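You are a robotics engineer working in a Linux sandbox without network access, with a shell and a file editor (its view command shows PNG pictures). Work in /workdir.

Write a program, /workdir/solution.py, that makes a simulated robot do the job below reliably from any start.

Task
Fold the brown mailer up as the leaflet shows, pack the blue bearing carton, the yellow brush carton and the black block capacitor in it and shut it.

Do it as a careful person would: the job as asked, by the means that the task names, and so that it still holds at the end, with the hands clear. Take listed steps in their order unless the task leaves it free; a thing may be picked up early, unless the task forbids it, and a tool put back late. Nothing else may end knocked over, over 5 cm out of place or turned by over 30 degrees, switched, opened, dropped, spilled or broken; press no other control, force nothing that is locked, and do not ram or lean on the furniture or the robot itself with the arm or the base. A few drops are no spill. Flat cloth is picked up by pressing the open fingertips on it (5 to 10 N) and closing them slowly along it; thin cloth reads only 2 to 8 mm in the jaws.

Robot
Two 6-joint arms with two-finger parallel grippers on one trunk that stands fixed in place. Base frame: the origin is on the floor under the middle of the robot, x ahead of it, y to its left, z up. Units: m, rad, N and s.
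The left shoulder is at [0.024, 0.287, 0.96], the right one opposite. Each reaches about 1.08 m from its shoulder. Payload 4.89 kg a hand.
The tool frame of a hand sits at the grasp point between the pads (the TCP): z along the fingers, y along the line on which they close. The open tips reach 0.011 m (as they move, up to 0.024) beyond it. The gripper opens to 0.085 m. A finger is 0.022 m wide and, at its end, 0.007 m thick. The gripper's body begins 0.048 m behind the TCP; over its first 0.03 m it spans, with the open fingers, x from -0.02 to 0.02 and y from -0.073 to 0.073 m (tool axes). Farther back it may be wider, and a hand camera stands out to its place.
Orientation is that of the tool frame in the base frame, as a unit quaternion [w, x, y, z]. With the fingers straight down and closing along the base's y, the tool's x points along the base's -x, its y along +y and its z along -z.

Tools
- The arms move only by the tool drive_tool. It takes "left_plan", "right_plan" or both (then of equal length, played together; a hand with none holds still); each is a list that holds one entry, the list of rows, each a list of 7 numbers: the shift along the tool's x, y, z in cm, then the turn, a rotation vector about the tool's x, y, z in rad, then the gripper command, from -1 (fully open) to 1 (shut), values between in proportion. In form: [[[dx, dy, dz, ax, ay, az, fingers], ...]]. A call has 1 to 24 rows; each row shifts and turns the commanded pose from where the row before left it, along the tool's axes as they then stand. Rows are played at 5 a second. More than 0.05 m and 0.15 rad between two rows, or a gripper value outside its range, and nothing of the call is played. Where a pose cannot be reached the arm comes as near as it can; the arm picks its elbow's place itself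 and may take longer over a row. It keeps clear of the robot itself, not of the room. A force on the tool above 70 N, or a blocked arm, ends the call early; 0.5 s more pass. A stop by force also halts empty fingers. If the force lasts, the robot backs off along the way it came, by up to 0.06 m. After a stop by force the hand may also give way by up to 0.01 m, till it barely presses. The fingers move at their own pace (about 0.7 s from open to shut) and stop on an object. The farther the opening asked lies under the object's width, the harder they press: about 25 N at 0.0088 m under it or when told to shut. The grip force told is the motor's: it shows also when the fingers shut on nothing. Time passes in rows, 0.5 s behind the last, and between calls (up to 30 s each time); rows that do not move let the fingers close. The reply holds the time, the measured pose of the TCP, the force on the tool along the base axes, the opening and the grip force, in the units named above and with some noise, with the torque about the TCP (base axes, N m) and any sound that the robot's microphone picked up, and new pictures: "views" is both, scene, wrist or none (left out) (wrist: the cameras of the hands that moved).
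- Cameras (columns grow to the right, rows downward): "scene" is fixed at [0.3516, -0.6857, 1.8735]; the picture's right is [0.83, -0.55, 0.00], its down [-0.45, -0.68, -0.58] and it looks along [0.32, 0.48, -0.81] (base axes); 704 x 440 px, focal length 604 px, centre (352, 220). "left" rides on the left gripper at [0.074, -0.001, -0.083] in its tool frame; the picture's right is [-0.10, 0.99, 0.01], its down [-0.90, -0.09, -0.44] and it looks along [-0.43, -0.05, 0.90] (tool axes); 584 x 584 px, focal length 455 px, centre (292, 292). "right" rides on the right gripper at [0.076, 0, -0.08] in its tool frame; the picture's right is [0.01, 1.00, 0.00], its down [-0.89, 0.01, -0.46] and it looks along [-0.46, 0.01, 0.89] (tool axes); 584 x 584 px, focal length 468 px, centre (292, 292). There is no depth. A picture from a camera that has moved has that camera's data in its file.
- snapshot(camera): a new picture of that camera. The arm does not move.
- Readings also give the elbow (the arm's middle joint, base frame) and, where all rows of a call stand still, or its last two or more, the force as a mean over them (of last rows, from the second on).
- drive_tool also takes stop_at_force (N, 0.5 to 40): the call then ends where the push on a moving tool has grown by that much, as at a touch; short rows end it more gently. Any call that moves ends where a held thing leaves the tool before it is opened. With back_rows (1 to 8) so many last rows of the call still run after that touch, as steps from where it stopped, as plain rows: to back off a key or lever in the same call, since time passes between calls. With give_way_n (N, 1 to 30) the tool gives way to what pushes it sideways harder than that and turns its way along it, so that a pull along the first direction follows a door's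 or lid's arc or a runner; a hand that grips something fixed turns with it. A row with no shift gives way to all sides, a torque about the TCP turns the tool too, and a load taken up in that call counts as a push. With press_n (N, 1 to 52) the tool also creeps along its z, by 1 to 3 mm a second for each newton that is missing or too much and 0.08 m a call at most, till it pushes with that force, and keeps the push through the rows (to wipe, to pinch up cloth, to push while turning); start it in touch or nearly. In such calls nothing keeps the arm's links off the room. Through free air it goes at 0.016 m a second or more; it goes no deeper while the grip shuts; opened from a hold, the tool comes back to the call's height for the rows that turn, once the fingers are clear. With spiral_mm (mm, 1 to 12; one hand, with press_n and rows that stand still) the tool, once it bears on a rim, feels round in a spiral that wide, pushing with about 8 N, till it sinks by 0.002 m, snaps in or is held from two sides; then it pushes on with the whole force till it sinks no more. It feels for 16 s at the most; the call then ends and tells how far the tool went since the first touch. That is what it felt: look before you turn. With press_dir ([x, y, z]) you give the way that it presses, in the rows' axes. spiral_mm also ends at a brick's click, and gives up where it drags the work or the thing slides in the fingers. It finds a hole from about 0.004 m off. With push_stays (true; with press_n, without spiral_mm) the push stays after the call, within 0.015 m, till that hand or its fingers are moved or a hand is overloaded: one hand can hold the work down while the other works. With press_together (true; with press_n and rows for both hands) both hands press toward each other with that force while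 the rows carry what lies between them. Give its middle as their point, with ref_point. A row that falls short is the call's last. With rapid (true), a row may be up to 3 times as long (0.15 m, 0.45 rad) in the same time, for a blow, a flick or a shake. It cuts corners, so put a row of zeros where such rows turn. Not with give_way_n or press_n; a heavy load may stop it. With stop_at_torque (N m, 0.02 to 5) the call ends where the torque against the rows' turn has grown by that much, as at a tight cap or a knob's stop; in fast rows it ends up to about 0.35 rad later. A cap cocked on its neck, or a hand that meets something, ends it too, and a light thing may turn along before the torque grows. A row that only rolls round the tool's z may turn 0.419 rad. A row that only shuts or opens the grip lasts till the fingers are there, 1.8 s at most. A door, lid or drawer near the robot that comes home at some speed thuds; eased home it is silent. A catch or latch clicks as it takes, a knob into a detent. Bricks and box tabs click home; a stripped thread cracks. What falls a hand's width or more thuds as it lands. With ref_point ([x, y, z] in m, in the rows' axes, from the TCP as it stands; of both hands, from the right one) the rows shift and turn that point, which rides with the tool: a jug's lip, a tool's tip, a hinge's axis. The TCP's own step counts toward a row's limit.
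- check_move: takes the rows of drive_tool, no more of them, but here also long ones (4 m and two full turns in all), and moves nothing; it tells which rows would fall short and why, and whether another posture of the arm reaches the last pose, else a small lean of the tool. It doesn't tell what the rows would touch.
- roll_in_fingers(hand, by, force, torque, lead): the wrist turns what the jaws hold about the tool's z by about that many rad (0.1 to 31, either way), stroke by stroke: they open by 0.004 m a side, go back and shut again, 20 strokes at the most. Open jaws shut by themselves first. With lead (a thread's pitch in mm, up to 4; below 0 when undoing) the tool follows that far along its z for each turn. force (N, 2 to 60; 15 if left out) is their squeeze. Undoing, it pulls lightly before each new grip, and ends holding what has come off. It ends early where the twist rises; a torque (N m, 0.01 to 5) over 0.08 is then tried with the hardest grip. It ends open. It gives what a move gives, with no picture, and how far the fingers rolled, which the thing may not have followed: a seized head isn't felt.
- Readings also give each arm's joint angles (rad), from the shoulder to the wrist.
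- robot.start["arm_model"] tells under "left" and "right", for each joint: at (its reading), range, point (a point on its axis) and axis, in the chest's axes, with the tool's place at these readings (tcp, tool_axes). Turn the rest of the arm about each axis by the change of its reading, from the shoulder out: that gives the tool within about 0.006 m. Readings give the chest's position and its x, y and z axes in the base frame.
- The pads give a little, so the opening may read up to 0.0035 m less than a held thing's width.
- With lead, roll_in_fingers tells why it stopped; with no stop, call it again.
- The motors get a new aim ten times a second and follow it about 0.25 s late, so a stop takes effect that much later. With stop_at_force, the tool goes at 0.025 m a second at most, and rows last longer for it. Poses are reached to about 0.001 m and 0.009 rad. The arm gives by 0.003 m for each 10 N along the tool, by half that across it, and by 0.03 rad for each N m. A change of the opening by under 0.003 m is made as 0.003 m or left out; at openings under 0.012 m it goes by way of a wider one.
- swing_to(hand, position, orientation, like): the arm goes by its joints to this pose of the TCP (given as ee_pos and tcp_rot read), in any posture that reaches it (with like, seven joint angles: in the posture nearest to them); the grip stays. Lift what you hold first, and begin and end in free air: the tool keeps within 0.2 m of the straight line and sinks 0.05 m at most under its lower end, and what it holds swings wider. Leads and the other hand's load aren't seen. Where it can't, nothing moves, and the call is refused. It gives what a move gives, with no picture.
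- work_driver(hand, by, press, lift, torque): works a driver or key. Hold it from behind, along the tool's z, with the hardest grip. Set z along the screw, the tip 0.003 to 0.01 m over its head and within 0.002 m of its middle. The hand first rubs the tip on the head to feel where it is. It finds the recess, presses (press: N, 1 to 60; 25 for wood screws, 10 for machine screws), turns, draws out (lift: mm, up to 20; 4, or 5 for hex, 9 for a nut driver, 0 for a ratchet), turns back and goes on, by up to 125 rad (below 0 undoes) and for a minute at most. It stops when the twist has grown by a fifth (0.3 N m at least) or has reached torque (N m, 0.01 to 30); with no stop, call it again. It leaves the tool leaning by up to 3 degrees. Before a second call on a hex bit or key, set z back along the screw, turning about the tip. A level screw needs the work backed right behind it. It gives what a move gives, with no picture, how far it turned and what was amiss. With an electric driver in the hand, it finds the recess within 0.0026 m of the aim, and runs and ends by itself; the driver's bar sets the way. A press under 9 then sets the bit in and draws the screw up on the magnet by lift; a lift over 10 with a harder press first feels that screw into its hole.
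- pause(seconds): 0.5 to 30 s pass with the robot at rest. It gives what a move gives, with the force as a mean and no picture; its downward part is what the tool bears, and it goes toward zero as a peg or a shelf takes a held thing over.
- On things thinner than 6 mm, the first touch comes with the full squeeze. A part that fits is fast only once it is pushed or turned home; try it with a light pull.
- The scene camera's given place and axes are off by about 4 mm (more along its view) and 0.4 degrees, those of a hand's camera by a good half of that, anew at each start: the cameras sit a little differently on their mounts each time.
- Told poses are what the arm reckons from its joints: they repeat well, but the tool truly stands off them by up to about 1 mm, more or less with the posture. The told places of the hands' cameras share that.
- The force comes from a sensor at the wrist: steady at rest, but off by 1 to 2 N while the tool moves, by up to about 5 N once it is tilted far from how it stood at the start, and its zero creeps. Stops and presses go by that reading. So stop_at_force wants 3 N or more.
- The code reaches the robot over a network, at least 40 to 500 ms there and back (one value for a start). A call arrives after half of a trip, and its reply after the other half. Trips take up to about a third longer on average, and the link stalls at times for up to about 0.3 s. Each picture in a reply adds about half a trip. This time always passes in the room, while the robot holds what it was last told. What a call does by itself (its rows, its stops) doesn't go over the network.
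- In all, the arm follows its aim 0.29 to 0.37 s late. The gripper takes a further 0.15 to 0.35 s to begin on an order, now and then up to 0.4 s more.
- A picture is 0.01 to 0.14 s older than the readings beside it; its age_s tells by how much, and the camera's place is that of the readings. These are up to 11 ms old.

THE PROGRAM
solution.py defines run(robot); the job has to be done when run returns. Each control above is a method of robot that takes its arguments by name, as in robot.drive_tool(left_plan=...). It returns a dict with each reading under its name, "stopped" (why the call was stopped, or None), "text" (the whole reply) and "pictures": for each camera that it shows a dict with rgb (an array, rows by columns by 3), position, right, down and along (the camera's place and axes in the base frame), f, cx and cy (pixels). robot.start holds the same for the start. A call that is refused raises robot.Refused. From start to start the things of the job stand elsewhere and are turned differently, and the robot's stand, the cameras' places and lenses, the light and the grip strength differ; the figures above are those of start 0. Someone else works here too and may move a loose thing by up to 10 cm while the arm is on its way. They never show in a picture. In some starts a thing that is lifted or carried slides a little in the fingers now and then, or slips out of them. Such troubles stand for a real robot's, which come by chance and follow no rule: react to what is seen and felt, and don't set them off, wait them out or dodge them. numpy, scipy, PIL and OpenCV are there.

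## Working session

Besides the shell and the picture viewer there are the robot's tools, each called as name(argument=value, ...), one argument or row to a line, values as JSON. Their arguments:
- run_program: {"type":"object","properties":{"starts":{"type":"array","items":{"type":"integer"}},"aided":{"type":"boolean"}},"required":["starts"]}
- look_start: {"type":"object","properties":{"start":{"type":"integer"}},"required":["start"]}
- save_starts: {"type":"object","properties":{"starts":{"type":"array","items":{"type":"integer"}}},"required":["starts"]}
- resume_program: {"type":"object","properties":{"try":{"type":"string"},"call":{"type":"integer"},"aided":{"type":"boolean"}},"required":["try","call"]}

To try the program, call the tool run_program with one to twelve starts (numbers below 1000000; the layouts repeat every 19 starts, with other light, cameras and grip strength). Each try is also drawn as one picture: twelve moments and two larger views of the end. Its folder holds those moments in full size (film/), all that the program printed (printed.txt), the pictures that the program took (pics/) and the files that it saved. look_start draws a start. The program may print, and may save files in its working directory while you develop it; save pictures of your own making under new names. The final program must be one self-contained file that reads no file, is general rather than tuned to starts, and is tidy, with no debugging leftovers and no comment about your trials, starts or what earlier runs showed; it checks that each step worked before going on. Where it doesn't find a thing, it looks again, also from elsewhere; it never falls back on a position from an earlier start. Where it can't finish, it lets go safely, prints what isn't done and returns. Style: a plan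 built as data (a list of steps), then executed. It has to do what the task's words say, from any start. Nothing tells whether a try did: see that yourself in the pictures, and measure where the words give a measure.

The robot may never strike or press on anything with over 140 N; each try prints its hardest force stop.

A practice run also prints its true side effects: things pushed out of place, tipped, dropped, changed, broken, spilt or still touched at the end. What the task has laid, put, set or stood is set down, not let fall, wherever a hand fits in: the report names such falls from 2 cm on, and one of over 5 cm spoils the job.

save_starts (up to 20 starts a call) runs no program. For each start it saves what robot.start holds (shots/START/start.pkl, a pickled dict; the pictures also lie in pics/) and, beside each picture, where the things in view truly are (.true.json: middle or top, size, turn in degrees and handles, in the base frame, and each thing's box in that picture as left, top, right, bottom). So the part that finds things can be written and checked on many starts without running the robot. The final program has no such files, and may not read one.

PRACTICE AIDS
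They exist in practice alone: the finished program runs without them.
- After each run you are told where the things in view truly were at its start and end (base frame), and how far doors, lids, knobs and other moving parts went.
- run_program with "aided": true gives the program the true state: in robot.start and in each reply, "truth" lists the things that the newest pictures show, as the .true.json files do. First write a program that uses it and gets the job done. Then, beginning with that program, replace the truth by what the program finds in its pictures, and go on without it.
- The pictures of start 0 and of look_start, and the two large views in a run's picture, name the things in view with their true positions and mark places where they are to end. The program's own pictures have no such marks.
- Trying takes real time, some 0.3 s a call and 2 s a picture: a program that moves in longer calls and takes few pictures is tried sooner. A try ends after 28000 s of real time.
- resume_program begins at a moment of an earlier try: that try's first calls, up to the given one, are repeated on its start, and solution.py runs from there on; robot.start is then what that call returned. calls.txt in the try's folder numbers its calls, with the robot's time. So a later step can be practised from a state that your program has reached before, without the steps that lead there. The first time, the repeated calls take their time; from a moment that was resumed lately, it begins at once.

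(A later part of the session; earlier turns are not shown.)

```bash
cd /workdir && cat dev/p3.py dev/p4.py
```

```text
# ---------------------------------------------------------------- seeing the table and the things

BOARD_HEIGHT = 9.5
THING_HEIGHT = 16

Block = namedtuple('Block', 'frame length width')


def plane(frame, us, vs, z):
    """A grid of places in a frame."""
    return apply(frame, np.stack(np.meshgrid(us, vs, z, indexing='ij'), -1)[:, :, 0])


def brownness(view, places, mailer=None):
    """0 where the table shows and 1 on card or wood; NaN where the hand or the given mailer is in the way."""
    hidden = view.hidden | (cv2.dilate(coverage(view, mailer.panel_frames()), np.ones((9, 9))) if mailer else 0)
    card, table = view.camera.card[0], view.camera.table[0]
    pixels = view.pixels(places)
    seen = view.shows(pixels) & (sample(np.uint8(hidden), pixels) == 0)
    return np.where(seen, (sample(view.tint, pixels)[..., 0] - table) / (card - table), np.nan)


def find_table_edge(views, mailer):
    """A frame on the table's front edge, before the mailer, with u pointing into the table; or None."""
    us, vs = np.arange(-290, 70, 2), np.arange(-450, 330, 6)
    lines = []
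    for yaw in np.arange(-20, 20.1, .5):
        frame = standing(*mailer.frame[:3, 3], yaw)
        brown = np.hstack([brownness(view, plane(frame, us, vs, 0), mailer) for view in views])
        ends = (brown[:-8] > .3) & (brown[3:-5] > .25) & (brown[5:-3] < .25) & (brown[8:] < .25)
        lines.append((ends.sum(1).max(), frame @ shift(us[4 + ends.sum(1).argmax()], 0, 0)))
    score, edge = max(lines, key=lambda line: line[0])
    return edge if score > 15 else None


def find_board_edge(view, mailer, edge):
    """Where the board begins in the table's front part, as v in the frame of the table's edge; or None."""
    vs = np.arange(-120, -480, -3)
    wood = brownness(view, plane(edge, np.arange(10, 215, 3), vs, BOARD_HEIGHT), mailer) > .75
    board = cv2.morphologyEx(np.uint8(wood), cv2.MORPH_OPEN, np.ones((4, 4))).sum(0) > 3
    return vs[board.argmax()] if board.any() else None


def colour_mask(view, colour):
    """The pixels that may belong to a thing of this colour."""
    odd = cv2.GaussianBlur(view.tint, (0, 0), 1.5) - view.camera.card
    warm = view.camera.card - view.camera.table
    cool = odd @ (-warm[1], warm[0]) / norm(warm)
    light = view.colour[..., 1] / np.percentile(view.colour[..., 1], 80)
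    if colour == 'yellow':
        return (cool < -.35) & (odd[..., 0] < .15) & (light > .4)
    unprinted = cv2.morphologyEx(light, cv2.MORPH_OPEN, np.ones((9, 9)))
    if colour == 'blue':
        return (cool > .33) | ((cool > .18) & (unprinted > .9) & (odd[..., 0] < -.22))
    return (cool > .03) & (cool < .33) & (abs(odd[..., 0] + .16) < .14) & (unprinted < .65)


def likely_places(view, colour, table):
    """Places on the table with a patch of this colour about as large as a thing, the best first."""
    places = plane(table, np.arange(-30, 500, 2), np.arange(-290, 520, 2), BOARD_HEIGHT + THING_HEIGHT)
    pixels = view.pixels(places)
    patch = sample(np.float32(colour_mask(view, colour) & ~view.hidden), pixels) * view.shows(pixels)
    score = cv2.GaussianBlur(patch, (0, 0), 6) - 1.3 * cv2.GaussianBlur(patch, (0, 0), 18)
    peaks = (score == cv2.dilate(score, np.ones((19, 19)))) & (score > .15)
    return places[peaks][np.argsort(-score[peaks])[:4]]


def fit_sides(view, frame, length, width, play):
    """Look for a block's four sides near the given ones; returns the block and its weakest edge."""
    reaches, strengths = [], []
    for side, (reach, span) in enumerate(((length, width), (width, length)) * 2):
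        facing = frame @ turn(0, 0, 90 * side)
        us, vs = reach / 2 + np.arange(-play - 1, play + 1.1, .5), np.linspace(-.35, .35, 15) * span
        foot_shows = apply(inv(facing), view.frame[:3, 3])[0] > reach / 2
        strength = 0
        for z in (THING_HEIGHT, 0 if foot_shows else THING_HEIGHT):
            strip = np.log(sample(view.colour, view.pixels(plane(facing, us, vs, z))))
            strength += np.sort(norm(strip[4:] - strip[:-4], axis=-1))[:, 2] / 2
        reaches.append(us[2 + strength.argmax()])
        strengths.append(strength.max())
    ahead, left, behind, right = reaches
    block = Block(frame @ shift((ahead - behind) / 2, (left - right) / 2, 0), ahead + behind, left + right)
    return block, np.prod(strengths) ** .25


def fit_block(view, place, floor):
    """The block whose top is seen toward this place and which stands at height floor, or None."""
    eye = view.frame[:3, 3]
    x, y, _ = eye + (place - eye) * (floor + THING_HEIGHT - eye[2]) / (place[2] - eye[2])
    block = Block(shift(x, y, floor), 42, 42)
    for yaws, play in ((np.arange(0, 90, 3), 12), (np.arange(-5, 6), 6), (np.arange(-2, 3), 3)):
        block, strength = max((fit_sides(view, block.frame @ turn(0, 0, yaw), *block[1:], play) for yaw in yaws),
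                              key=lambda fit: fit[1])
    if block.length < block.width:
        block = Block(block.frame @ turn(0, 0, 90), block.width, block.length)
    return block if strength > .35 and 25 < block.width < 50 and 38 < block.length < 68 else None


def find_thing(view, colour, table):
    """The thing of this colour as a block on the board or on the table, or None."""
    for place in likely_places(view, colour, table):
        block = fit_block(view, place, table[2, 3] + BOARD_HEIGHT)
        if block:
            around = plane(block.frame, *(np.linspace(-.5, .5, 9) * (size + 24) for size in block[1:]), 0)
            brown = brownness(view, around)
            brown[1:-1, 1:-1] = np.nan
            on_table = (brown < .5).sum() > 2 * (brown > .5).sum()
            return fit_block(view, place, table[2, 3]) if on_table else block
    return None


# ---------------------------------------------------------------- moving

OPEN = 85
FINGER_HALF_WIDTH = 10.4
TIP_THICKNESS = 4.3
FINGERS_DOWN = np.diag([-1., 1., -1., 1.])
ROWS_PER_CALL = 24

Pose = namedtuple('Pose', 'frame width')


class Slipped(Exception):
    """What a hand held has left its fingers."""


def finger_reach(width):
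    """How far the fingertips stand beyond the grasp point at this opening."""
    return np.sqrt(57.5 ** 2 - (width / 2 - 5.7) ** 2) - 33


class Hand:
    def __init__(self, job, name):
        self.job, self.name = job, name
        self.side = 1 if name == 'left' else -1
        self.shoulder = 1000 * np.array(job.robot.start['arm_model'][name]['point'][0][:2])
        self.aim = Pose(self.frame, OPEN)
        self.holds = None

    def reading(self, key):
        return np.asarray(self.job.state[f'{self.name}_{key}'], float)

    @property
    def frame(self):
        frame = shift(*1000 * self.reading('ee_pos'))
        frame[:3, :3] = Rotation.from_quat(np.roll(self.reading('tcp_rot'), -1)).as_matrix()
        return frame

    @property
    def width(self):
        return 1000 * float(self.reading('width'))

    @property
    def grips_something(self):
        return self.width > self.aim.width + 1.2

    @property
    def other(self):
        return self.job.right if self is self.job.left else self.job.left

    def attitude(self, forward, inward, spin):
        """Fingers down, leaning forward and inward; spin takes the camera round to the outer side."""
        return turn(-self.side * inward, -forward, 0) @ turn(0, 0, -self.side * spin) @ FINGERS_DOWN

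    def at(self, place, lean, width=0, point=(0, 0, 0), frame=None):
        """The pose that brings a point, given from the middle of the fingertips, to (u, out, z)."""
        u, out, z = place
        x, y, along = point
        return Pose((self.job.mailer.frame if frame is None else frame) @ shift(u, self.side * out, z)
                    @ self.attitude(*lean) @ shift(-x, self.side * y, -along - finger_reach(width)), width)

    def above(self, height, spot, lean, width):
        """The pose that has the fingertips' lowest corner at this height over the table."""
        up = self.attitude(*lean)[2]
        corner = FINGER_HALF_WIDTH * abs(up[0]) + (width / 2 + TIP_THICKNESS) * abs(up[1])
        return self.at((*spot, height + corner), lean, width)

    def by(self, u, out, z, width=None):
        """The present aim, shifted along the mailer's axes."""
        step = self.job.mailer.frame[:3, :3] @ (u, self.side * out, z)
        return Pose(shift(*step) @ self.aim.frame, self.aim.width if width is None else width)

    def outward(self, place):
        """The level direction from the shoulder to a place."""
        away = place[:2] - self.shoulder
        return away / norm(away)

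    def finger_corners(self):
        """Boxes around the fingers and the palm, which hide part of the hand's own picture."""
        inner, tip = self.width / 2 - 2, finger_reach(self.width) + 2
        boxes = [[(x, side * y, z) for x in (-14, 14) for y, z in
                  ((inner, tip), (inner + 18, tip), (inner, -50), (inner + 45, -50), (inner + 45, -30))]
                 for side in (-1, 1)]
        palm = [(x, y, -45) for x in (-20, 22) for y in (-70, 70)]
        return [apply(self.frame, box) for box in (*boxes, palm)]

    def waypoints(self, poses, step, twist):
        """The way through these poses, in rows of at most step mm and twist rad."""
        way, last = [], self.aim
        for pose in poses:
            rotation = rotation_between(last.frame, pose.frame)
            opening = pose.width - last.width
            count = 1 + int(max(distance(last.frame, pose.frame) / step, norm(rotation) / twist,
                                abs(opening) / max(step, 3)))
            for part in np.arange(1, count + 1) / count:
                frame = (shift(*part * (pose.frame - last.frame)[:3, 3]) @ last.frame
                         @ turn(*np.degrees(part * rotation)))
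                way.append(Pose(frame, last.width + opening * (part if abs(opening) > 7 else 1)))
            last = pose
        return way

    def rows(self, way):
        """The rows of drive_tool for these waypoints; the last one becomes the aim."""
        rows = []
        for pose in way:
            step = (inv(self.aim.frame) @ pose.frame)[:3, 3] / 10
            rotation = rotation_between(self.aim.frame, pose.frame)
            rows.append([float(x) for x in (*step, *rotation, 1 - 2 * np.clip(pose.width / OPEN, 0, 1))])
            self.aim = pose
        return rows

    def move(self, *poses, **options):
        return self.job.move({self: poses}, **options)

    def jaws(self, width):
        self.move(Pose(self.aim.frame, width), step=2 * OPEN)


class Job:
    """The robot, its latest readings and what is known about the work."""

    def __init__(self, robot):
        self.robot, self.state = robot, robot.start
        self.cameras = {name: Camera(name) for name in ('scene', 'left', 'right')}
        self.hands = self.left, self.right = Hand(self, 'left'), Hand(self, 'right')
        self.mailer = self.table = None
        self.clicks = 0

    def hand(self, name):
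        return self.left if name == 'left' else self.right

    def view(self, hand=None):
        """A new picture from a hand's camera, or else from the scene camera."""
        name = hand.name if hand else 'scene'
        picture = self.robot.snapshot(camera=name)['pictures'][name]
        return View(self.cameras[name], picture, hand.finger_corners() if hand else ())

    def look(self, *hands):
        return [self.view(), *map(self.view, hands)]

    def wait(self, seconds):
        self.state = self.robot.pause(seconds=seconds)

    def move(self, paths, step=40, twist=.14, touch=None):
        """Lead the hands through their poses together. With touch (N), tell whether that force ended it."""
        ways = {hand: hand.waypoints(poses, step, twist) for hand, poses in paths.items()}
        count = max(map(len, ways.values()))
        ways = {hand: way + way[-1:] * (count - len(way)) for hand, way in ways.items()}
        options = {'stop_at_force': touch} if touch else {}
        done = 0
        while done < count:
            plans = {f'{hand.name}_plan': [hand.rows(way[done:done + ROWS_PER_CALL])] for hand, way in ways.items()}
            self.state = self.robot.drive_tool(**plans, **options)
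            text, stopped = self.state['text'], self.state['stopped']
            self.clicks += text.count('click')
            cut_short = re.search(r'(?:stopped in|out of reach.*?) row (\d+).*', text)
            done += int(cut_short[1]) if cut_short else ROWS_PER_CALL
            due = {hand: ways[hand][:done][-1] if hand in ways else hand.aim for hand in self.hands}
            for hand in self.hands if stopped else ways if cut_short else ():
                hand.aim = Pose(hand.frame, due[hand].width)
            self.check_holds()
            if 'leant on' in text or 'was blocked' in text:
                raise Trouble('something stands in the way of an arm')
            if 'left the tool' in text:
                self.move({hand: [pose] for hand, pose in due.items()}, step=4)    # card only shifted under a finger
            elif stopped and touch:
                return True
            elif stopped or cut_short and max(distance(hand.frame, due[hand].frame) for hand in ways) > 8:
                raise Trouble(cut_short[0] if cut_short else stopped)
            elif cut_short and done < count:
                return self.move({hand: way[done:] for hand, way in ways.items()}, step, twist, touch)
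        return False

    def check_holds(self):
        for hand in self.hands:
            if hand.holds and not hand.grips_something:
                hand.holds = None
                raise Slipped()
```

```bash
cd /workdir && sed -n 1,380p dev/p5.py
```

```text
# ---------------------------------------------------------------- moves that several steps share

WORK_AREA = shift(750, 0, 730)    # the middle of the space in which the blank is searched for
NEAREST = 612                     # closer than this, a hand on the front wall meets the trunk
LOOKOUT = (-15, 145, 195), (12, 8, 60), OPEN
HIGH_LOOKOUT = (-15, 115, 250), (6, 5, 70), OPEN
ROOM_FOR_FLAP = 275               # from the board to the mailer's middle, with the right flap spread out
ROOM_FOR_WING = 155               # the same once the right wall stands
WELL_SEEN = 60                    # points of the outline that must be found


def station(job, back, left, yaw=0):
    """A place for the mailer, measured from the table's front edge and from the board."""
    frame = job.table @ standing(back, left, 0, yaw)
    frame[0, 3] = max(frame[0, 3], NEAREST)
    return frame


def carry(job, goal):
    """Slide the mailer over the table; both hands go with it."""
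    motion = goal @ inv(job.mailer.frame)
    job.mailer = job.mailer._replace(frame=goal)
    job.move({hand: [Pose(motion @ hand.aim.frame, hand.aim.width)] for hand in job.hands}, step=10, twist=.05)


def locate(job, *hands, measure=()):
    """Update the mailer's place, and measure the named folds, from the scene camera and these hands'."""
    for elsewhere in ((0, 0, 0), (-15, -15, 35), (15, 35, 0)):
        if any(elsewhere):
            job.move({hand: [hand.by(*elsewhere)] for hand in hands})
        views = job.look(*hands)
        mailer = track(views, job.mailer, measure, held=any(hand.holds == 'mailer' for hand in job.hands))
        if agreement(views, mailer) >= WELL_SEEN:
            job.mailer = mailer
            return
    raise Trouble('the mailer cannot be seen')


def inspect(hand, *measure, lookout=LOOKOUT):
    """Draw a free hand back and look at the mailer from there."""
    hand.move(hand.at(*lookout))
    locate(hand.job, hand, measure=measure)


def press_down(job, spots, depth):
    """Press fingertips on flat card, by aiming this much deeper than its face."""
    job.move({hand: [hand.above(40, *spot), hand.above(7, *spot)] for hand, spot in spots.items()}, step=30)
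    pressed = {}
    for hand, spot in spots.items():
        frame, width = hand.above(CARD - depth, *spot)
        pressed[hand] = [Pose(shift(*-.12 * depth * hand.outward(frame[:3, 3]), 0) @ frame, width)]
    job.move(pressed, step=4)


def ease_off(hand, height):
    hand.move(hand.by(0, 0, height, hand.aim.width and min(OPEN, hand.aim.width + 6)), step=4)


def front_wall(job, fold, pitch=0):
    """A frame on the front crease with z up the wall, for the base pitched about its back crease."""
    return (job.mailer.frame @ shift(WALL_CREASE, 0, CORE) @ turn(0, pitch, 0)
            @ shift(-2 * WALL_CREASE, 0, 0) @ turn(0, fold - 90, 0))


def astride_front(hand, fold, height, width, out=66, lean=8):
    return hand.at((0, out, height), (0, lean, 90), width, frame=front_wall(hand.job, fold))


def swing(hand, stops, **options):
    """Take the gripped front wall through these pairs of its own fold and the base's pitch."""
    job = hand.job
    grasp = inv(front_wall(job, *hand.swung)) @ hand.aim.frame
    hand.swung = stops[-1]
    job.mailer = job.mailer.folded({'front': stops[-1][0]})
    hand.move(*(Pose(front_wall(job, *stop) @ grasp, 0) for stop in stops), **options)


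def close_on_front(hand, fold, **options):
    hand.move(Pose(hand.aim.frame @ shift(0, 0, finger_reach(hand.aim.width) - finger_reach(0)), 0), **options)
    hand.swung = fold, 0
    hand.job.mailer = hand.job.mailer.folded({'front': fold})
    hand.holds = 'mailer' if 1.5 < hand.width < 5 else None


def let_go_of_front(hand, *way):
    hand.holds = None
    hand.jaws(30)
    hand.move(*(hand.by(*step) for step in way or ((0, 6, 40), (-10, 30, 70))), step=15)


# ---------------------------------------------------------------- finding the work

def find_blank(job):
    if job.mailer:
        job.move({hand: [Pose(shift(40, 50 * hand.side, 30) @ hand.aim.frame, OPEN)] for hand in job.hands})
    views = job.look(*job.hands)
    roughly = search(views, Mailer(WORK_AREA, FLAT), 320, 48, 10)
    job.mailer = refine(views, roughly, height_doubt=30, calibrate=True)
    for view in views:
        learn_tints(view, job.mailer)
    return agreement(views, job.mailer) >= 3 * WELL_SEEN


def feel_table(job):
    left, right = job.hands
    spot = (55, 0), (10, 0, 0), 0
    right.move(right.at((-60, 260, 250), (0, 0, 0), OPEN, frame=shift(*job.mailer.frame[:3, 3])), step=20)
    left.move(left.above(100, *spot), left.above(18, *spot))
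    touched = left.move(left.above(-12, *spot), step=1, touch=4)
    error = left.frame[2, 3] - left.above(CARD, *spot).frame[2, 3]
    job.mailer = job.mailer.moved(0, 0, error, 0)
    left.move(left.by(0, 0, 60))
    return touched


def survey(job):
    """See the blank from four places, which also tells how the cameras truly sit; then map the table."""
    left, right = job.hands
    centre = shift(*job.mailer.frame[:3, 3])
    rounds = []
    for u, outs, z, lean in ((30, (130, 170), 180, (5, 0, 80)), (-85, (110, 200), 260, (0, 0, 0))):
        job.move({hand: [hand.at((u, out, z), lean, OPEN, frame=centre)] for hand, out in zip(job.hands, outs)})
        rounds.append(job.look(left, right))
    views = sum(rounds, [])
    job.mailer = refine(views, track(rounds[-1], job.mailer), calibrate=True)
    for view in rounds[-1]:
        learn_tints(view, job.mailer)
    edge = find_table_edge(rounds[-1][1:], job.mailer)
    board = None if edge is None else find_board_edge(rounds[-1][2], job.mailer, edge)
    if board is None or min(agreement([view], job.mailer) for both in rounds for view in both[1:]) < WELL_SEEN:
        return False
    job.table = edge @ shift(0, board, 0)
    return True


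# ---------------------------------------------------------------- front and back walls

def slide_to_edge(job):
    """Slide the blank until its front wall sticks out over the table's edge; the left hand stays on it."""
    left, right = job.hands
    spots = {left: ((8, 15), (10, 0, 0), 70), right: ((8, 160), (10, 8, 45), 0)}
    job.move({hand: [hand.above(90, *spot)] for hand, spot in spots.items()}, step=25)
    locate(job, left, right)
    press_down(job, spots, 6)
    carry(job, station(job, 62, ROOM_FOR_FLAP))
    ease_off(right, 20)
    inspect(right)
    place = inv(job.table) @ job.mailer.frame
    return 25 < apply(place, (0, -66, 0))[0] < 80 and place[1, 3] > ROOM_FOR_FLAP - 20


def grip_front_wall(job):
    left, right = job.hands
    aside = astride_front(right, 25, 90, 80, out=150)
    right.move(Pose(shift(0, 0, 80) @ aside.frame, 80), astride_front(right, 25, 82, 80))
    right.move(astride_front(right, 25, 45, 80), step=8)
    close_on_front(right, 25, step=6)
    return bool(right.holds)


def fold_back_wall(job):
    """With the lid held down, swing the base up and over, which sets the back wall's crease."""
    left, right = job.hands
    ease_off(left, 30)
    left.move(left.at((110, 130, 170), *LOOKOUT[1:]))
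    carry(job, station(job, -15, ROOM_FOR_FLAP - 15, -10))
    locate(job, left)
    press_down(job, {left: ((222, 45), (8, 20, 45), 0)}, 9)
    swing(right, [(max(0, 25 - pitch), pitch) for pitch in range(3, 124, 3)])
    job.wait(8)
    swing(right, [(0, pitch) for pitch in range(116, 67, -4)])
    ease_off(left, 20)
    left.move(left.at((200, 100, 130), (8, 15, 30)), left.at((120, 230, 170), (15, 0, 10)),
              left.at((-20, 230, 170), (15, 0, 10)))
    swing(right, [(68 - pitch, pitch) for pitch in range(64, -1, -4)] + [(80, 0)])
    job.mailer = job.mailer.folded({'back': 62})
    left.move(left.at(*LOOKOUT))
    carry(job, station(job, 75, ROOM_FOR_FLAP))
    inspect(left, 'back')
    return job.mailer.folds['back'] > 50


def fold_front_wall(job):
    swing(job.right, [(fold, 0) for fold in range(84, 117, 4)])
    job.wait(6)
    swing(job.right, [(fold, 0) for fold in range(110, 89, -5)])
    inspect(job.left)
    return job.right.grips_something


def take_front_wall(job, side):
    """This hand grips the upright front wall, and the other one, if it held it, lets go."""
    hand = job.hand(side)
    hand.move(astride_front(hand, 90, 115, 30, out=82), astride_front(hand, 90, 85, 30, out=72))
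    hand.move(astride_front(hand, 90, 45, 30), step=10)
    close_on_front(hand, 90)
    idle = hand.other if hand.holds else hand
    if idle is hand or idle.holds:
        let_go_of_front(idle)
    inspect(idle)
    return bool(hand.holds)


def shift_tray(job, side, left):
    """This hand, which holds the tray, slides it to this distance from the board."""
    goal = station(job, 80, left)
    carry(job, goal)
    inspect(job.hand(side).other)
    return distance(job.mailer.frame, goal) < 12


# ---------------------------------------------------------------- ears and side walls

def fold_back_ear(job, side):
    hand, ear = job.hand(side), f'{side} back ear'
    slope = job.mailer.folds['back']

    def at(ahead, out, spin, up_wall, lift=0):
        u, z = up_wall * cos(slope) - ahead * sin(slope), up_wall * sin(slope) + ahead * cos(slope)
        return hand.at((WALL_CREASE + u, EAR_CREASE + out, z + lift), (slope - 48, 10, spin), 0, (0, 0, -8))

    sweep = [(0, 62, 30, 31), (-9, 49, 30, 34), (-7, 44, 30, 33), (3, 40, 22, 30), (13, 32, 10, 28),
             (21, 21, 0, 21), (31, 14, 0, 15), (35, 7, 0, 11), (34, -2, 0, 9), (30, -8, 0, 9)]
    way = [at(*stop) for stop in sweep]
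    hand.jaws(0)
    hand.move(at(20, 62, 30, 31, 55), way[0], step=25)
    hand.move(*way[1:3], step=4)
    hand.move(*way[3:], step=6)
    job.wait(2)
    hand.move(*way[-2:5:-1], at(33, 30, 0, 25), at(45, 34, 0, 25, 55), step=10)
    job.mailer = job.mailer.folded({ear: 75})
    inspect(hand, ear)
    return job.mailer.folds[ear] > 55


def fold_front_ear(job, side):
    hand, ear = job.hand(side), f'{side} front ear'

    def at(fold, lift=0):
        along = np.interp(fold, (0, 60, 110, 140), (34, 28, 25, 27))
        behind = CORE + FINGER_HALF_WIDTH * abs(cos(fold)) + 13 * abs(sin(fold))
        u, out = along * sin(fold) - behind * cos(fold), along * cos(fold) + behind * sin(fold)
        return hand.at((u - WALL_CREASE, EAR_CREASE + out, 42 + lift), (0, 10, 0), 0, (0, 0, -8))

    hand.jaws(0)
    hand.move(at(-12, 55), at(-12), step=20)
    hand.move(*map(at, range(0, 141, 10)))
    job.wait(2)
    hand.move(*map(at, range(125, 60, -15)), at(60, 60))
    job.mailer = job.mailer.folded({ear: 75})
    inspect(hand, ear)
    return job.mailer.folds[ear] > 55


def lift_side_flap(job, side):
    """Tip the tray to get a finger under the side flap, and bend the flap up until it stays off the table."""
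    hand, flap = job.hand(side), f'{side} outer'

    def at(u, out, z):
        return hand.at((u, out, z), (40, 0, 90), 0, (0, -TIP_THICKNESS, 0))

    def under(fold):
        return at(-22, SIDE_CREASE + 125 * cos(fold) + 11.8 * sin(fold), CORE + 125 * sin(fold) - 18 * cos(fold))

    hand.jaws(0)
    hand.move(hand.at((-50, 200, 110), (25, 0, 70)), at(-70, 222, 40))
    swing(hand.other, [(90, pitch) for pitch in range(5, 26, 5)], step=6)
    hand.move(at(-55, 222, 15), at(-22, 222, 15), step=8)
    swing(hand.other, [(90, pitch) for pitch in (20, 15, 10, 5, -.5)], step=6)
    hand.move(*map(under, range(15, 96, 5)))
    job.wait(3)
    hand.move(*map(under, range(85, 24, -10)))
    job.mailer = job.mailer.folded({flap: 42})
    hand.move(hand.by(-55, 0, 0), at(-80, 215, 110), hand.at((-60, 170, 170), (20, 0, 70)))
    inspect(hand, flap)
    return job.mailer.folds[flap] > 33


def roll_side_wall(job, side):
    """Stand the flap up, roll its inner half over the ears and down, and pinch it until its tab clicks in."""
    hand = job.hand(side)
    clicks = job.clicks

    def inner_finger(out, z, width=62, lean=10):
        return hand.at((0, out, z), (0, lean, 0), width, (0, width / 2 + 3.5, -9.5))

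    def rolling(angle, radius):
        return inner_finger(SIDE_CREASE + radius * cos(angle) + 10.9 * sin(angle),
                            CORE + HEIGHT + radius * sin(angle) - 10.9 * cos(angle))

    def astride(out, z, width):
        return hand.at((0, out, z), (0, 0, 0), width)

    hand.move(hand.at((-5, 235, 170), (5, 0, 10), 62), inner_finger(250, 125, lean=5), inner_finger(245, 85))
    hand.move(*(inner_finger(SIDE_CREASE + 147 * cos(fold) + 7, CORE + 147 * sin(fold) - 13)
                for fold in range(35, 91, 5)), step=15)
    hand.move(*map(rolling, range(100, 181, 10), np.linspace(63, 53, 9)))
    hand.move(inner_finger(45, 70), inner_finger(45, 55), inner_finger(50, 45, 54), step=5)
    hand.move(inner_finger(62, 40, 37, 8), astride(85, 20, 31), astride(85, 11, 31), step=4)
    hand.move(*(astride(100 - width / 2, 15.5 - width / 6, width) for width in np.repeat(range(27, 11, -3), 3)),
              step=3)
    hand.move(astride(95, 13, 0))
    thickness = hand.width
    hand.jaws(20)
    hand.move(hand.by(0, 0, 80), step=10)
    hand.move(hand.at((0, 92, 90), (5, 0, 0)))
    hand.move(hand.at((0, 92, 67), (5, 0, 0)), step=3)
    hand.move(hand.by(0, 0, 50))
    job.mailer = job.mailer.folded({f'{side} {part}': 90
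                                    for part in ('outer', 'rim', 'inner', 'front ear', 'back ear')})
    inspect(hand, f'{side} outer')
    return job.clicks > clicks and thickness < 11.5 and job.mailer.folds[f'{side} outer'] > 83


def set_tray_free(job, side):
    hand = job.hand(side)
    let_go_of_front(hand)
    inspect(hand, 'front')
    return job.mailer.folds['front'] > 80


# ---------------------------------------------------------------- packing

GRIP_HEIGHT = 6.5       # of the fingertips over a thing's underside
WRIST_REACH = 905       # from the shoulder; for things beyond it the hand leans outward
WRIST_TO_TIPS = 265
END_TILT = 22           # keeps the knuckles clear of the side wall at the tray's ends
OVERVIEWS = (((190, 50, 260), (5, 0, 85)), ((110, 30, 280), (0, 0, 10)), ((130, -110, 290), (0, 0, 60)),
             ((20, -200, 270), (0, 0, 20)))


def over_block(hand, block, height, width):
    """The pose with the jaws across a block and the tips this far over its underside."""
    yaw = bearing(block.frame[:2, 0])
    yaw = (yaw + 35) % 90 - 35 if block.length - block.width < 5 else (yaw + 70) % 180 - 70
    away = block.frame[:2, 3] - hand.shoulder
    beyond = norm(away) - WRIST_REACH + (height + 45) ** 2 / 1600
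    lean = np.degrees(np.arcsin(np.clip(beyond / WRIST_TO_TIPS, 0, .7)))
    askew = bearing(away) - yaw
    pose = hand.at((0, 0, height), (lean * cos(askew), -hand.side * lean * sin(askew), 0), block.width,
                   frame=standing(*block.frame[:3, 3], yaw))
    return pose._replace(width=width)


def hover_over(hand, colour):
    """Find the thing and bring the hand over it; returns it as the hand's camera sees it from there."""
    job = hand.job
    for place, lean in OVERVIEWS:
        hand.move(hand.at(place, lean, OPEN, frame=job.table))
        block = find_thing(job.view(hand), colour, job.table) or find_thing(job.view(), colour, job.table)
        if block:
            break
    else:
        raise Trouble(f'the {colour} thing cannot be found')
    for _ in range(3):
        hand.move(over_block(hand, block, 200, OPEN), over_block(hand, block, 95, OPEN))
        expected, block = block, find_thing(job.view(hand), colour, job.table)
        if not block or distance(block.frame, expected.frame) < 15:
            return block
    return None


def pick(hand, block):
    """Grip the block low by its long sides; returns how far the hand leans forward on it, or None."""
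    def at(height, width):
        return over_block(hand, block, height, width)

    loose, tight = block.width + 14, block.width - 4.5
    hand.jaws(loose)
    hand.move(at(28, loose), step=20)
    if not hand.move(at(GRIP_HEIGHT, loose), step=3, touch=5):
        hand.move(at(GRIP_HEIGHT, tight), step=4)
        hand.job.wait(.5)
        if hand.grips_something:
            hand.holds = 'thing'
            hand.move(at(32, tight), step=8)
            return -np.degrees(np.arcsin(hand.aim.frame[2, 0]))
        hand.jaws(loose)
```

```bash
cd /workdir && sed -n 381,700p dev/p5.py
```

```text
    hand.move(at(150, loose), step=20)
    return None


def place(hand, end, pitch):
    """Carry the thing in past the front of the wing and set it down at one end (1, -1) or in the middle (0)."""
    job = hand.job
    width, tight = hand.width, hand.aim.width
    toward = end or 1

    def level(u, out, z, opening=tight):
        return hand.at((u, out, z), (pitch, 0, 0), opening)

    def inside(height, tilt, inset, opening=tight):
        """The thing's lower edge that faces the tray's middle is at this height over the floor."""
        edge = toward * (36 - inset if end else -width / 2)
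        frame = job.mailer.frame @ shift(2, edge, CARD + height) @ turn(end * tilt * END_TILT, 0, 0)
        return Pose(hand.at((0, hand.side * toward * width / 2, GRIP_HEIGHT), (pitch, 0, 0), width,
                            frame=frame).frame, opening)

    hand.move(level(-15, 245, 45), level(-15, 180, 45), step=20)
    locate(job, hand.other)
    hand.other.move(hand.other.at((-60, 260, 200), (15, 0, 30), OPEN))
    hand.move(level(-15, 175, 92), level(-15, 0, 92), level(2, 0, 92), step=20)
    hand.move(inside(50, .6, 4), step=12)
    if not hand.move(inside(15, 1, 0), step=5, touch=5):
        hand.move(inside(-2, 1, 0), step=2, touch=4)
    hand.holds = None
    hand.jaws(width + 7)
    job.wait(.5)
    hand.move(inside(18, 1, 2, width + 7), inside(55, .6, 8, width + 7), level(-10, 0, 105, width + 7), step=10)


def lies_in_tray(hand, colour):
    job = hand.job
    hand.move(hand.at((25, 0, 130), (0, 0, 0), OPEN))
    view = job.view(hand)
    spots = apply(inv(job.mailer.frame), likely_places(view, colour, job.table))
    return bool((abs(spots[:, :2]) < (WALL_CREASE, WING_CREASE)).all(1).any())


def pack(job, colour, end):
    left, right = job.hands
    block = hover_over(right, colour)
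    pitch = block and pick(right, block)
    if pitch is None:
        return False
    place(right, end, pitch)
    packed = lies_in_tray(right, colour)
    right.move(right.at((-10, 60, 170), (0, 0, 0), OPEN), right.at((-10, 220, 220), (0, 0, 30), OPEN))
    left.move(left.at(*LOOKOUT))
    return packed


# ---------------------------------------------------------------- shutting

def stand_lid_up(job):
    """Draw the lid forward by its top edge; the back ears then hold it upright in the side walls."""
    hand = job.right
    slope = job.mailer.folds['back']

    def behind_edge(fold, lift=0):
        return hand.at((WALL_CREASE + CORE + 214.5 * cos(fold), 58, CORE + 214.5 * sin(fold) + lift),
                       (10, 8, 90), 56, (0, -28, -17))

    hand.move(hand.at((0, 150, 225), (10, 8, 70), 56), behind_edge(80, 45), behind_edge(slope - 4, 40),
              behind_edge(slope - 4))
    hand.move(*map(behind_edge, np.linspace(slope, 95, 16)))
    hand.move(behind_edge(86), step=5)
    hand.move(behind_edge(86, 45))
    job.mailer = job.mailer.folded({'back': 90})
    inspect(hand, 'back', lookout=HIGH_LOOKOUT)
    return job.mailer.folds['back'] > 85


def fold_wing(job, side):
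    hand, wing = job.hand(side), f'{side} wing'

    def at(fold, along, lift=0):
        behind = CORE + FINGER_HALF_WIDTH * abs(cos(fold)) + 11 * abs(sin(fold))
        u, out = behind * cos(fold) - along * sin(fold), behind * sin(fold) + along * cos(fold)
        lean = 25, np.interp(fold, (60, 130), (10, 22)), 0
        return hand.at((39.5 + u, WING_CREASE + out, 113 + lift), lean, 0, (0, 0, -6))

    hand.jaws(0)
    hand.move(hand.at((35, 160, 225), (15, 10, 45)), at(-12, 55, 50), at(-12, 52), step=25)
    hand.move(*(at(fold, np.interp(fold, (0, 60, 100, 160), (52, 42, 38, 42))) for fold in range(0, 161, 10)))
    job.wait(5)
    hand.move(*(at(fold, 38) for fold in range(150, 69, -15)), at(70, 42, 60), at(70, 42, 115))
    job.mailer = job.mailer.folded({wing: 90})
    inspect(hand, wing, lookout=HIGH_LOOKOUT)
    return job.mailer.folds[wing] > 80


def take_front_beside_wing(job):
    """The right hand takes over the front wall, upright and inside of its folded wing."""
    left, right = job.hands
    if left.holds:
        let_go_of_front(left)
    inspect(left, lookout=HIGH_LOOKOUT)
    right.move(right.at((-70, 115, 230), (0, 0, 80), 30), right.at((-70, 55, 150), (0, 0, 90), 30),
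               astride_front(right, 90, 115, 30, 55, 0), astride_front(right, 90, 85, 30, 55, 0))
    right.move(astride_front(right, 90, 45, 30, 55, 0), step=10)
    close_on_front(right, 90)
    if not right.holds:
        let_go_of_front(right, (0, 0, 40), (-40, 0, 60))
    locate(job, left)
    return bool(right.holds)


def hold_side_wall(job):
    """The right hand leaves the front wall, and the left one pins the tray down by its side wall."""
    left, right = job.hands
    if right.holds:
        let_go_of_front(right, (0, 0, 40), (-40, 0, 60), (-40, 60, 110))
        right.move(right.at((-60, 115, 240), (0, 0, 80), 30), right.at(*HIGH_LOOKOUT))
    left.move(left.at(*HIGH_LOOKOUT))
    locate(job, left, right)

    def on_rim(out, z):
        return left.at((0, out, z), (0, 25, 90), 54, (-FINGER_HALF_WIDTH, 0, 0))

    left.move(left.at((-10, 160, 240), (10, 10, 60), 54), left.at((0, 150, 150), (5, 20, 80), 54),
              on_rim(110, 110), on_rim(92, 84))
    free = left.reading('contact_force')[2]
    left.move(on_rim(93, 63), step=3)
    return left.reading('contact_force')[2] - free > 8


def on_tuck(lid, slant, along, off=0):
    """(u, z) of a point on the tuck flap, for the lid's and the flap's angles from upright."""
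    return (np.array([WALL_CREASE - LID_DEPTH * sin(lid), CORE + HEIGHT + LID_DEPTH * cos(lid)])
            + along * np.array([-sin(slant), cos(slant)]) + off * np.array([cos(slant), sin(slant)]))


def bend_tuck(job):
    """Grip the tuck flap and lean it forward, which starts its crease."""
    hand = job.right

    def gripping(lid, slant, along, width=0):
        u, z = on_tuck(lid, slant, along)
        return hand.at((u, 10, z), (slant, 0, 90), width)

    hand.move(hand.at((40, 10, 240), (0, 0, 90), 40))
    hand.move(hand.at((40, 10, 188), (0, 0, 90), 40))
    hand.jaws(0)
    hand.move(*(gripping(min(5, slant / 4), slant, 36) for slant in range(5, 61, 5)))
    job.wait(2)
    hand.move(*(gripping(2, slant, 36) for slant in (50, 40, 32)))
    hand.jaws(40)
    hand.move(gripping(2, 32, 85, 40), gripping(2, 25, 105, 40))
    job.mailer = job.mailer.folded({'lid': 2, 'tuck': 27})
    inspect(hand, 'tuck', lookout=HIGH_LOOKOUT)
    return job.mailer.folds['tuck'] > 18


def crease_tuck(job):
    """Push the flap down by its edge, so that it stays bent but keeps the spring that holds the lid shut."""
    hand = job.right
    start = job.mailer.folds['back'] - 90 + job.mailer.folds['lid'] + job.mailer.folds['tuck']

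    def on_edge(lid, slant, lift=0):
        u, z = on_tuck(lid, slant, TUCK_DEPTH, CORE) + (14, lift) if slant < 90 else on_tuck(lid, slant, 50, CORE)
        return hand.at((u, 10, z), (0, 0, 0), 0, (-FINGER_HALF_WIDTH, 0, 0))

    hand.jaws(0)
    hand.move(on_edge(2, start, 30), on_edge(2, start, 8))
    hand.move(*(on_edge(np.interp(slant, (start, start + 20), (2, 6)), slant) for slant in np.linspace(start, 125, 25)),
              *(on_edge(4, slant) for slant in range(115, 50, -10)), hand.at((10, 10, 200), (0, 0, 0)))
    job.mailer = job.mailer.folded({'lid': 3, 'tuck': 60})
    inspect(hand, 'tuck', lookout=HIGH_LOOKOUT)
    return job.mailer.folds['tuck'] > 48


def shut_lid(job):
    """Pinch flap and lid into a tent, turn it till the flap is behind the front wall, and press the lid home."""
    hand = job.right

    def between(front, rear):
        (u, z), gap = (front + rear) / 2, rear - front
        return hand.at((u, 10, z), (bearing(gap), 0, 90), norm(gap))

    def on_lid(lid, back):
        return on_tuck(lid, lid, -back, CORE)

    def level(lid, slant, along, spare):
        front = on_tuck(lid, slant, along, CORE)
        return between(front, np.array([on_tuck(lid, 0, 0)[0] + spare, front[1]]))

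    def tent(lid, tuck=125, back=34):
        return between(on_tuck(lid, lid + tuck, 40, CORE), on_lid(lid, back))

    def pushing(lid, lean, width):
        return between(on_lid(lid, 34) - width * np.array([cos(lean), sin(lean)]), on_lid(lid, 34))

    hand.move(hand.at((20, 10, 220), (0, 0, 90), 50), level(4, 50, 50, 14))
    hand.move(level(5, 70, 44, 10), level(5, 90, 42, 8), level(7, 110, 42, 5), step=5)
    hand.move(tent(12, 114, 24), tent(18, 122, 30), tent(25), step=4)
    hand.move(*map(tent, range(28, 47, 3)), step=4)
    hand.move(*map(tent, range(49, 59, 3)), step=4)
    hand.move(pushing(63, 22, 42), pushing(70, 12, 44), pushing(78, 4, 44), pushing(86, -3, 42),
              pushing(94, -5, 40), step=3)
    hand.move(pushing(104, -5, 40), step=3)
    job.wait(10)
    hand.move(hand.by(0, 0, 40, 46), step=2)
    job.mailer = job.mailer.folded({'lid': 90, 'tuck': 90, 'left wing': 90, 'right wing': 90})
    inspect(hand, 'lid')
    return job.mailer.folds['lid'] > 85


def clear_hands(job):
    left, right = job.hands
    ease_off(left, 25)
    left.move(left.by(0, 20, 30), left.at(*LOOKOUT))
    job.wait(5)
    locate(job, left, right, measure=('lid',))
    return job.mailer.folds['lid'] > 85


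# ---------------------------------------------------------------- the plan

# An action returns whether what it then saw and felt shows that it worked.
Step = namedtuple('Step', 'text action arguments tries')

PLAN = [
    Step('find the flat mailer', find_blank, (), 3),
    Step('feel the height of the table', feel_table, (), 3),
    Step('survey the table', survey, (), 3),
    Step('slide the front wall over the edge', slide_to_edge, (), 4),
    Step('grip the front wall', grip_front_wall, (), 1),
    Step('fold up the back wall', fold_back_wall, (), 1),
    Step('fold up the front wall', fold_front_wall, (), 1),
    Step('fold in the left back ear', fold_back_ear, ('left',), 3),
    Step('fold in the left front ear', fold_front_ear, ('left',), 3),
    Step('pass the mailer to the left hand', take_front_wall, ('left',), 3),
    Step('fold in the right back ear', fold_back_ear, ('right',), 3),
    Step('fold in the right front ear', fold_front_ear, ('right',), 3),
    Step('lift the right side flap', lift_side_flap, ('right',), 3),
    Step('roll the right side wall in', roll_side_wall, ('right',), 1),
    Step('make room at the left', shift_tray, ('left', ROOM_FOR_WING), 2),
    Step('pass the mailer to the right hand', take_front_wall, ('right',), 3),
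    Step('lift the left side flap', lift_side_flap, ('left',), 3),
    Step('roll the left side wall in', roll_side_wall, ('left',), 1),
    Step('make room beside the board', shift_tray, ('right', ROOM_FOR_FLAP), 2),
    Step('let the tray stand by itself', set_tray_free, ('right',), 1),
    Step('pack the yellow brush carton', pack, ('yellow', 1), 4),
    Step('pack the black block capacitor', pack, ('black', -1), 4),
    Step('pack the blue bearing carton', pack, ('blue', 0), 4),
    Step('take the tray in the left hand', take_front_wall, ('left',), 3),
    Step('bring the tray between the hands', shift_tray, ('left', ROOM_FOR_WING + 30), 2),
    Step('stand the lid up', stand_lid_up, (), 3),
    Step('fold in the right wing', fold_wing, ('right',), 3),
    Step('take the tray in the right hand', take_front_beside_wing, (), 3),
    Step('fold in the left wing', fold_wing, ('left',), 3),
    Step('hold the tray by its side wall', hold_side_wall, (), 1),
    Step('bend the tuck flap', bend_tuck, (), 2),
    Step('crease the tuck flap', crease_tuck, (), 3),
    Step('shut the lid', shut_lid, (), 1),
    Step('take the hands away', clear_hands, (), 1),
]


def perform(job, step):
    for _ in range(step.tries):
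        try:
            if step.action(job, *step.arguments):
                return
        except Slipped:
            continue
    raise Trouble('its check failed')


def let_go(job):
    """Set down what is carried, open the hands and draw them back from the work."""
    for hand in job.hands:
        try:
            if hand.holds == 'thing':
                hand.move(hand.by(0, 0, -120), step=3, touch=5)
            hand.holds = None
            if hand.aim.width < OPEN:
                hand.jaws(min(OPEN, hand.width + 10))
                hand.move(Pose(hand.aim.frame @ shift(0, 0, -90), hand.aim.width), step=10)
        except (Trouble, Slipped, job.robot.Refused) as why:
            print(f'The {hand.name} hand could not draw back: {why}')


def run(robot):
    job = Job(robot)
    for number, step in enumerate(PLAN):
        try:
            perform(job, step)
        except (Trouble, robot.Refused) as why:
            let_go(job)
            print(f'Stopped at "{step.text}": {why}.')
            print('Not done:', '; '.join(rest.text for rest in PLAN[number:]))
            return
    print('The mailer is folded, packed and shut.')
```

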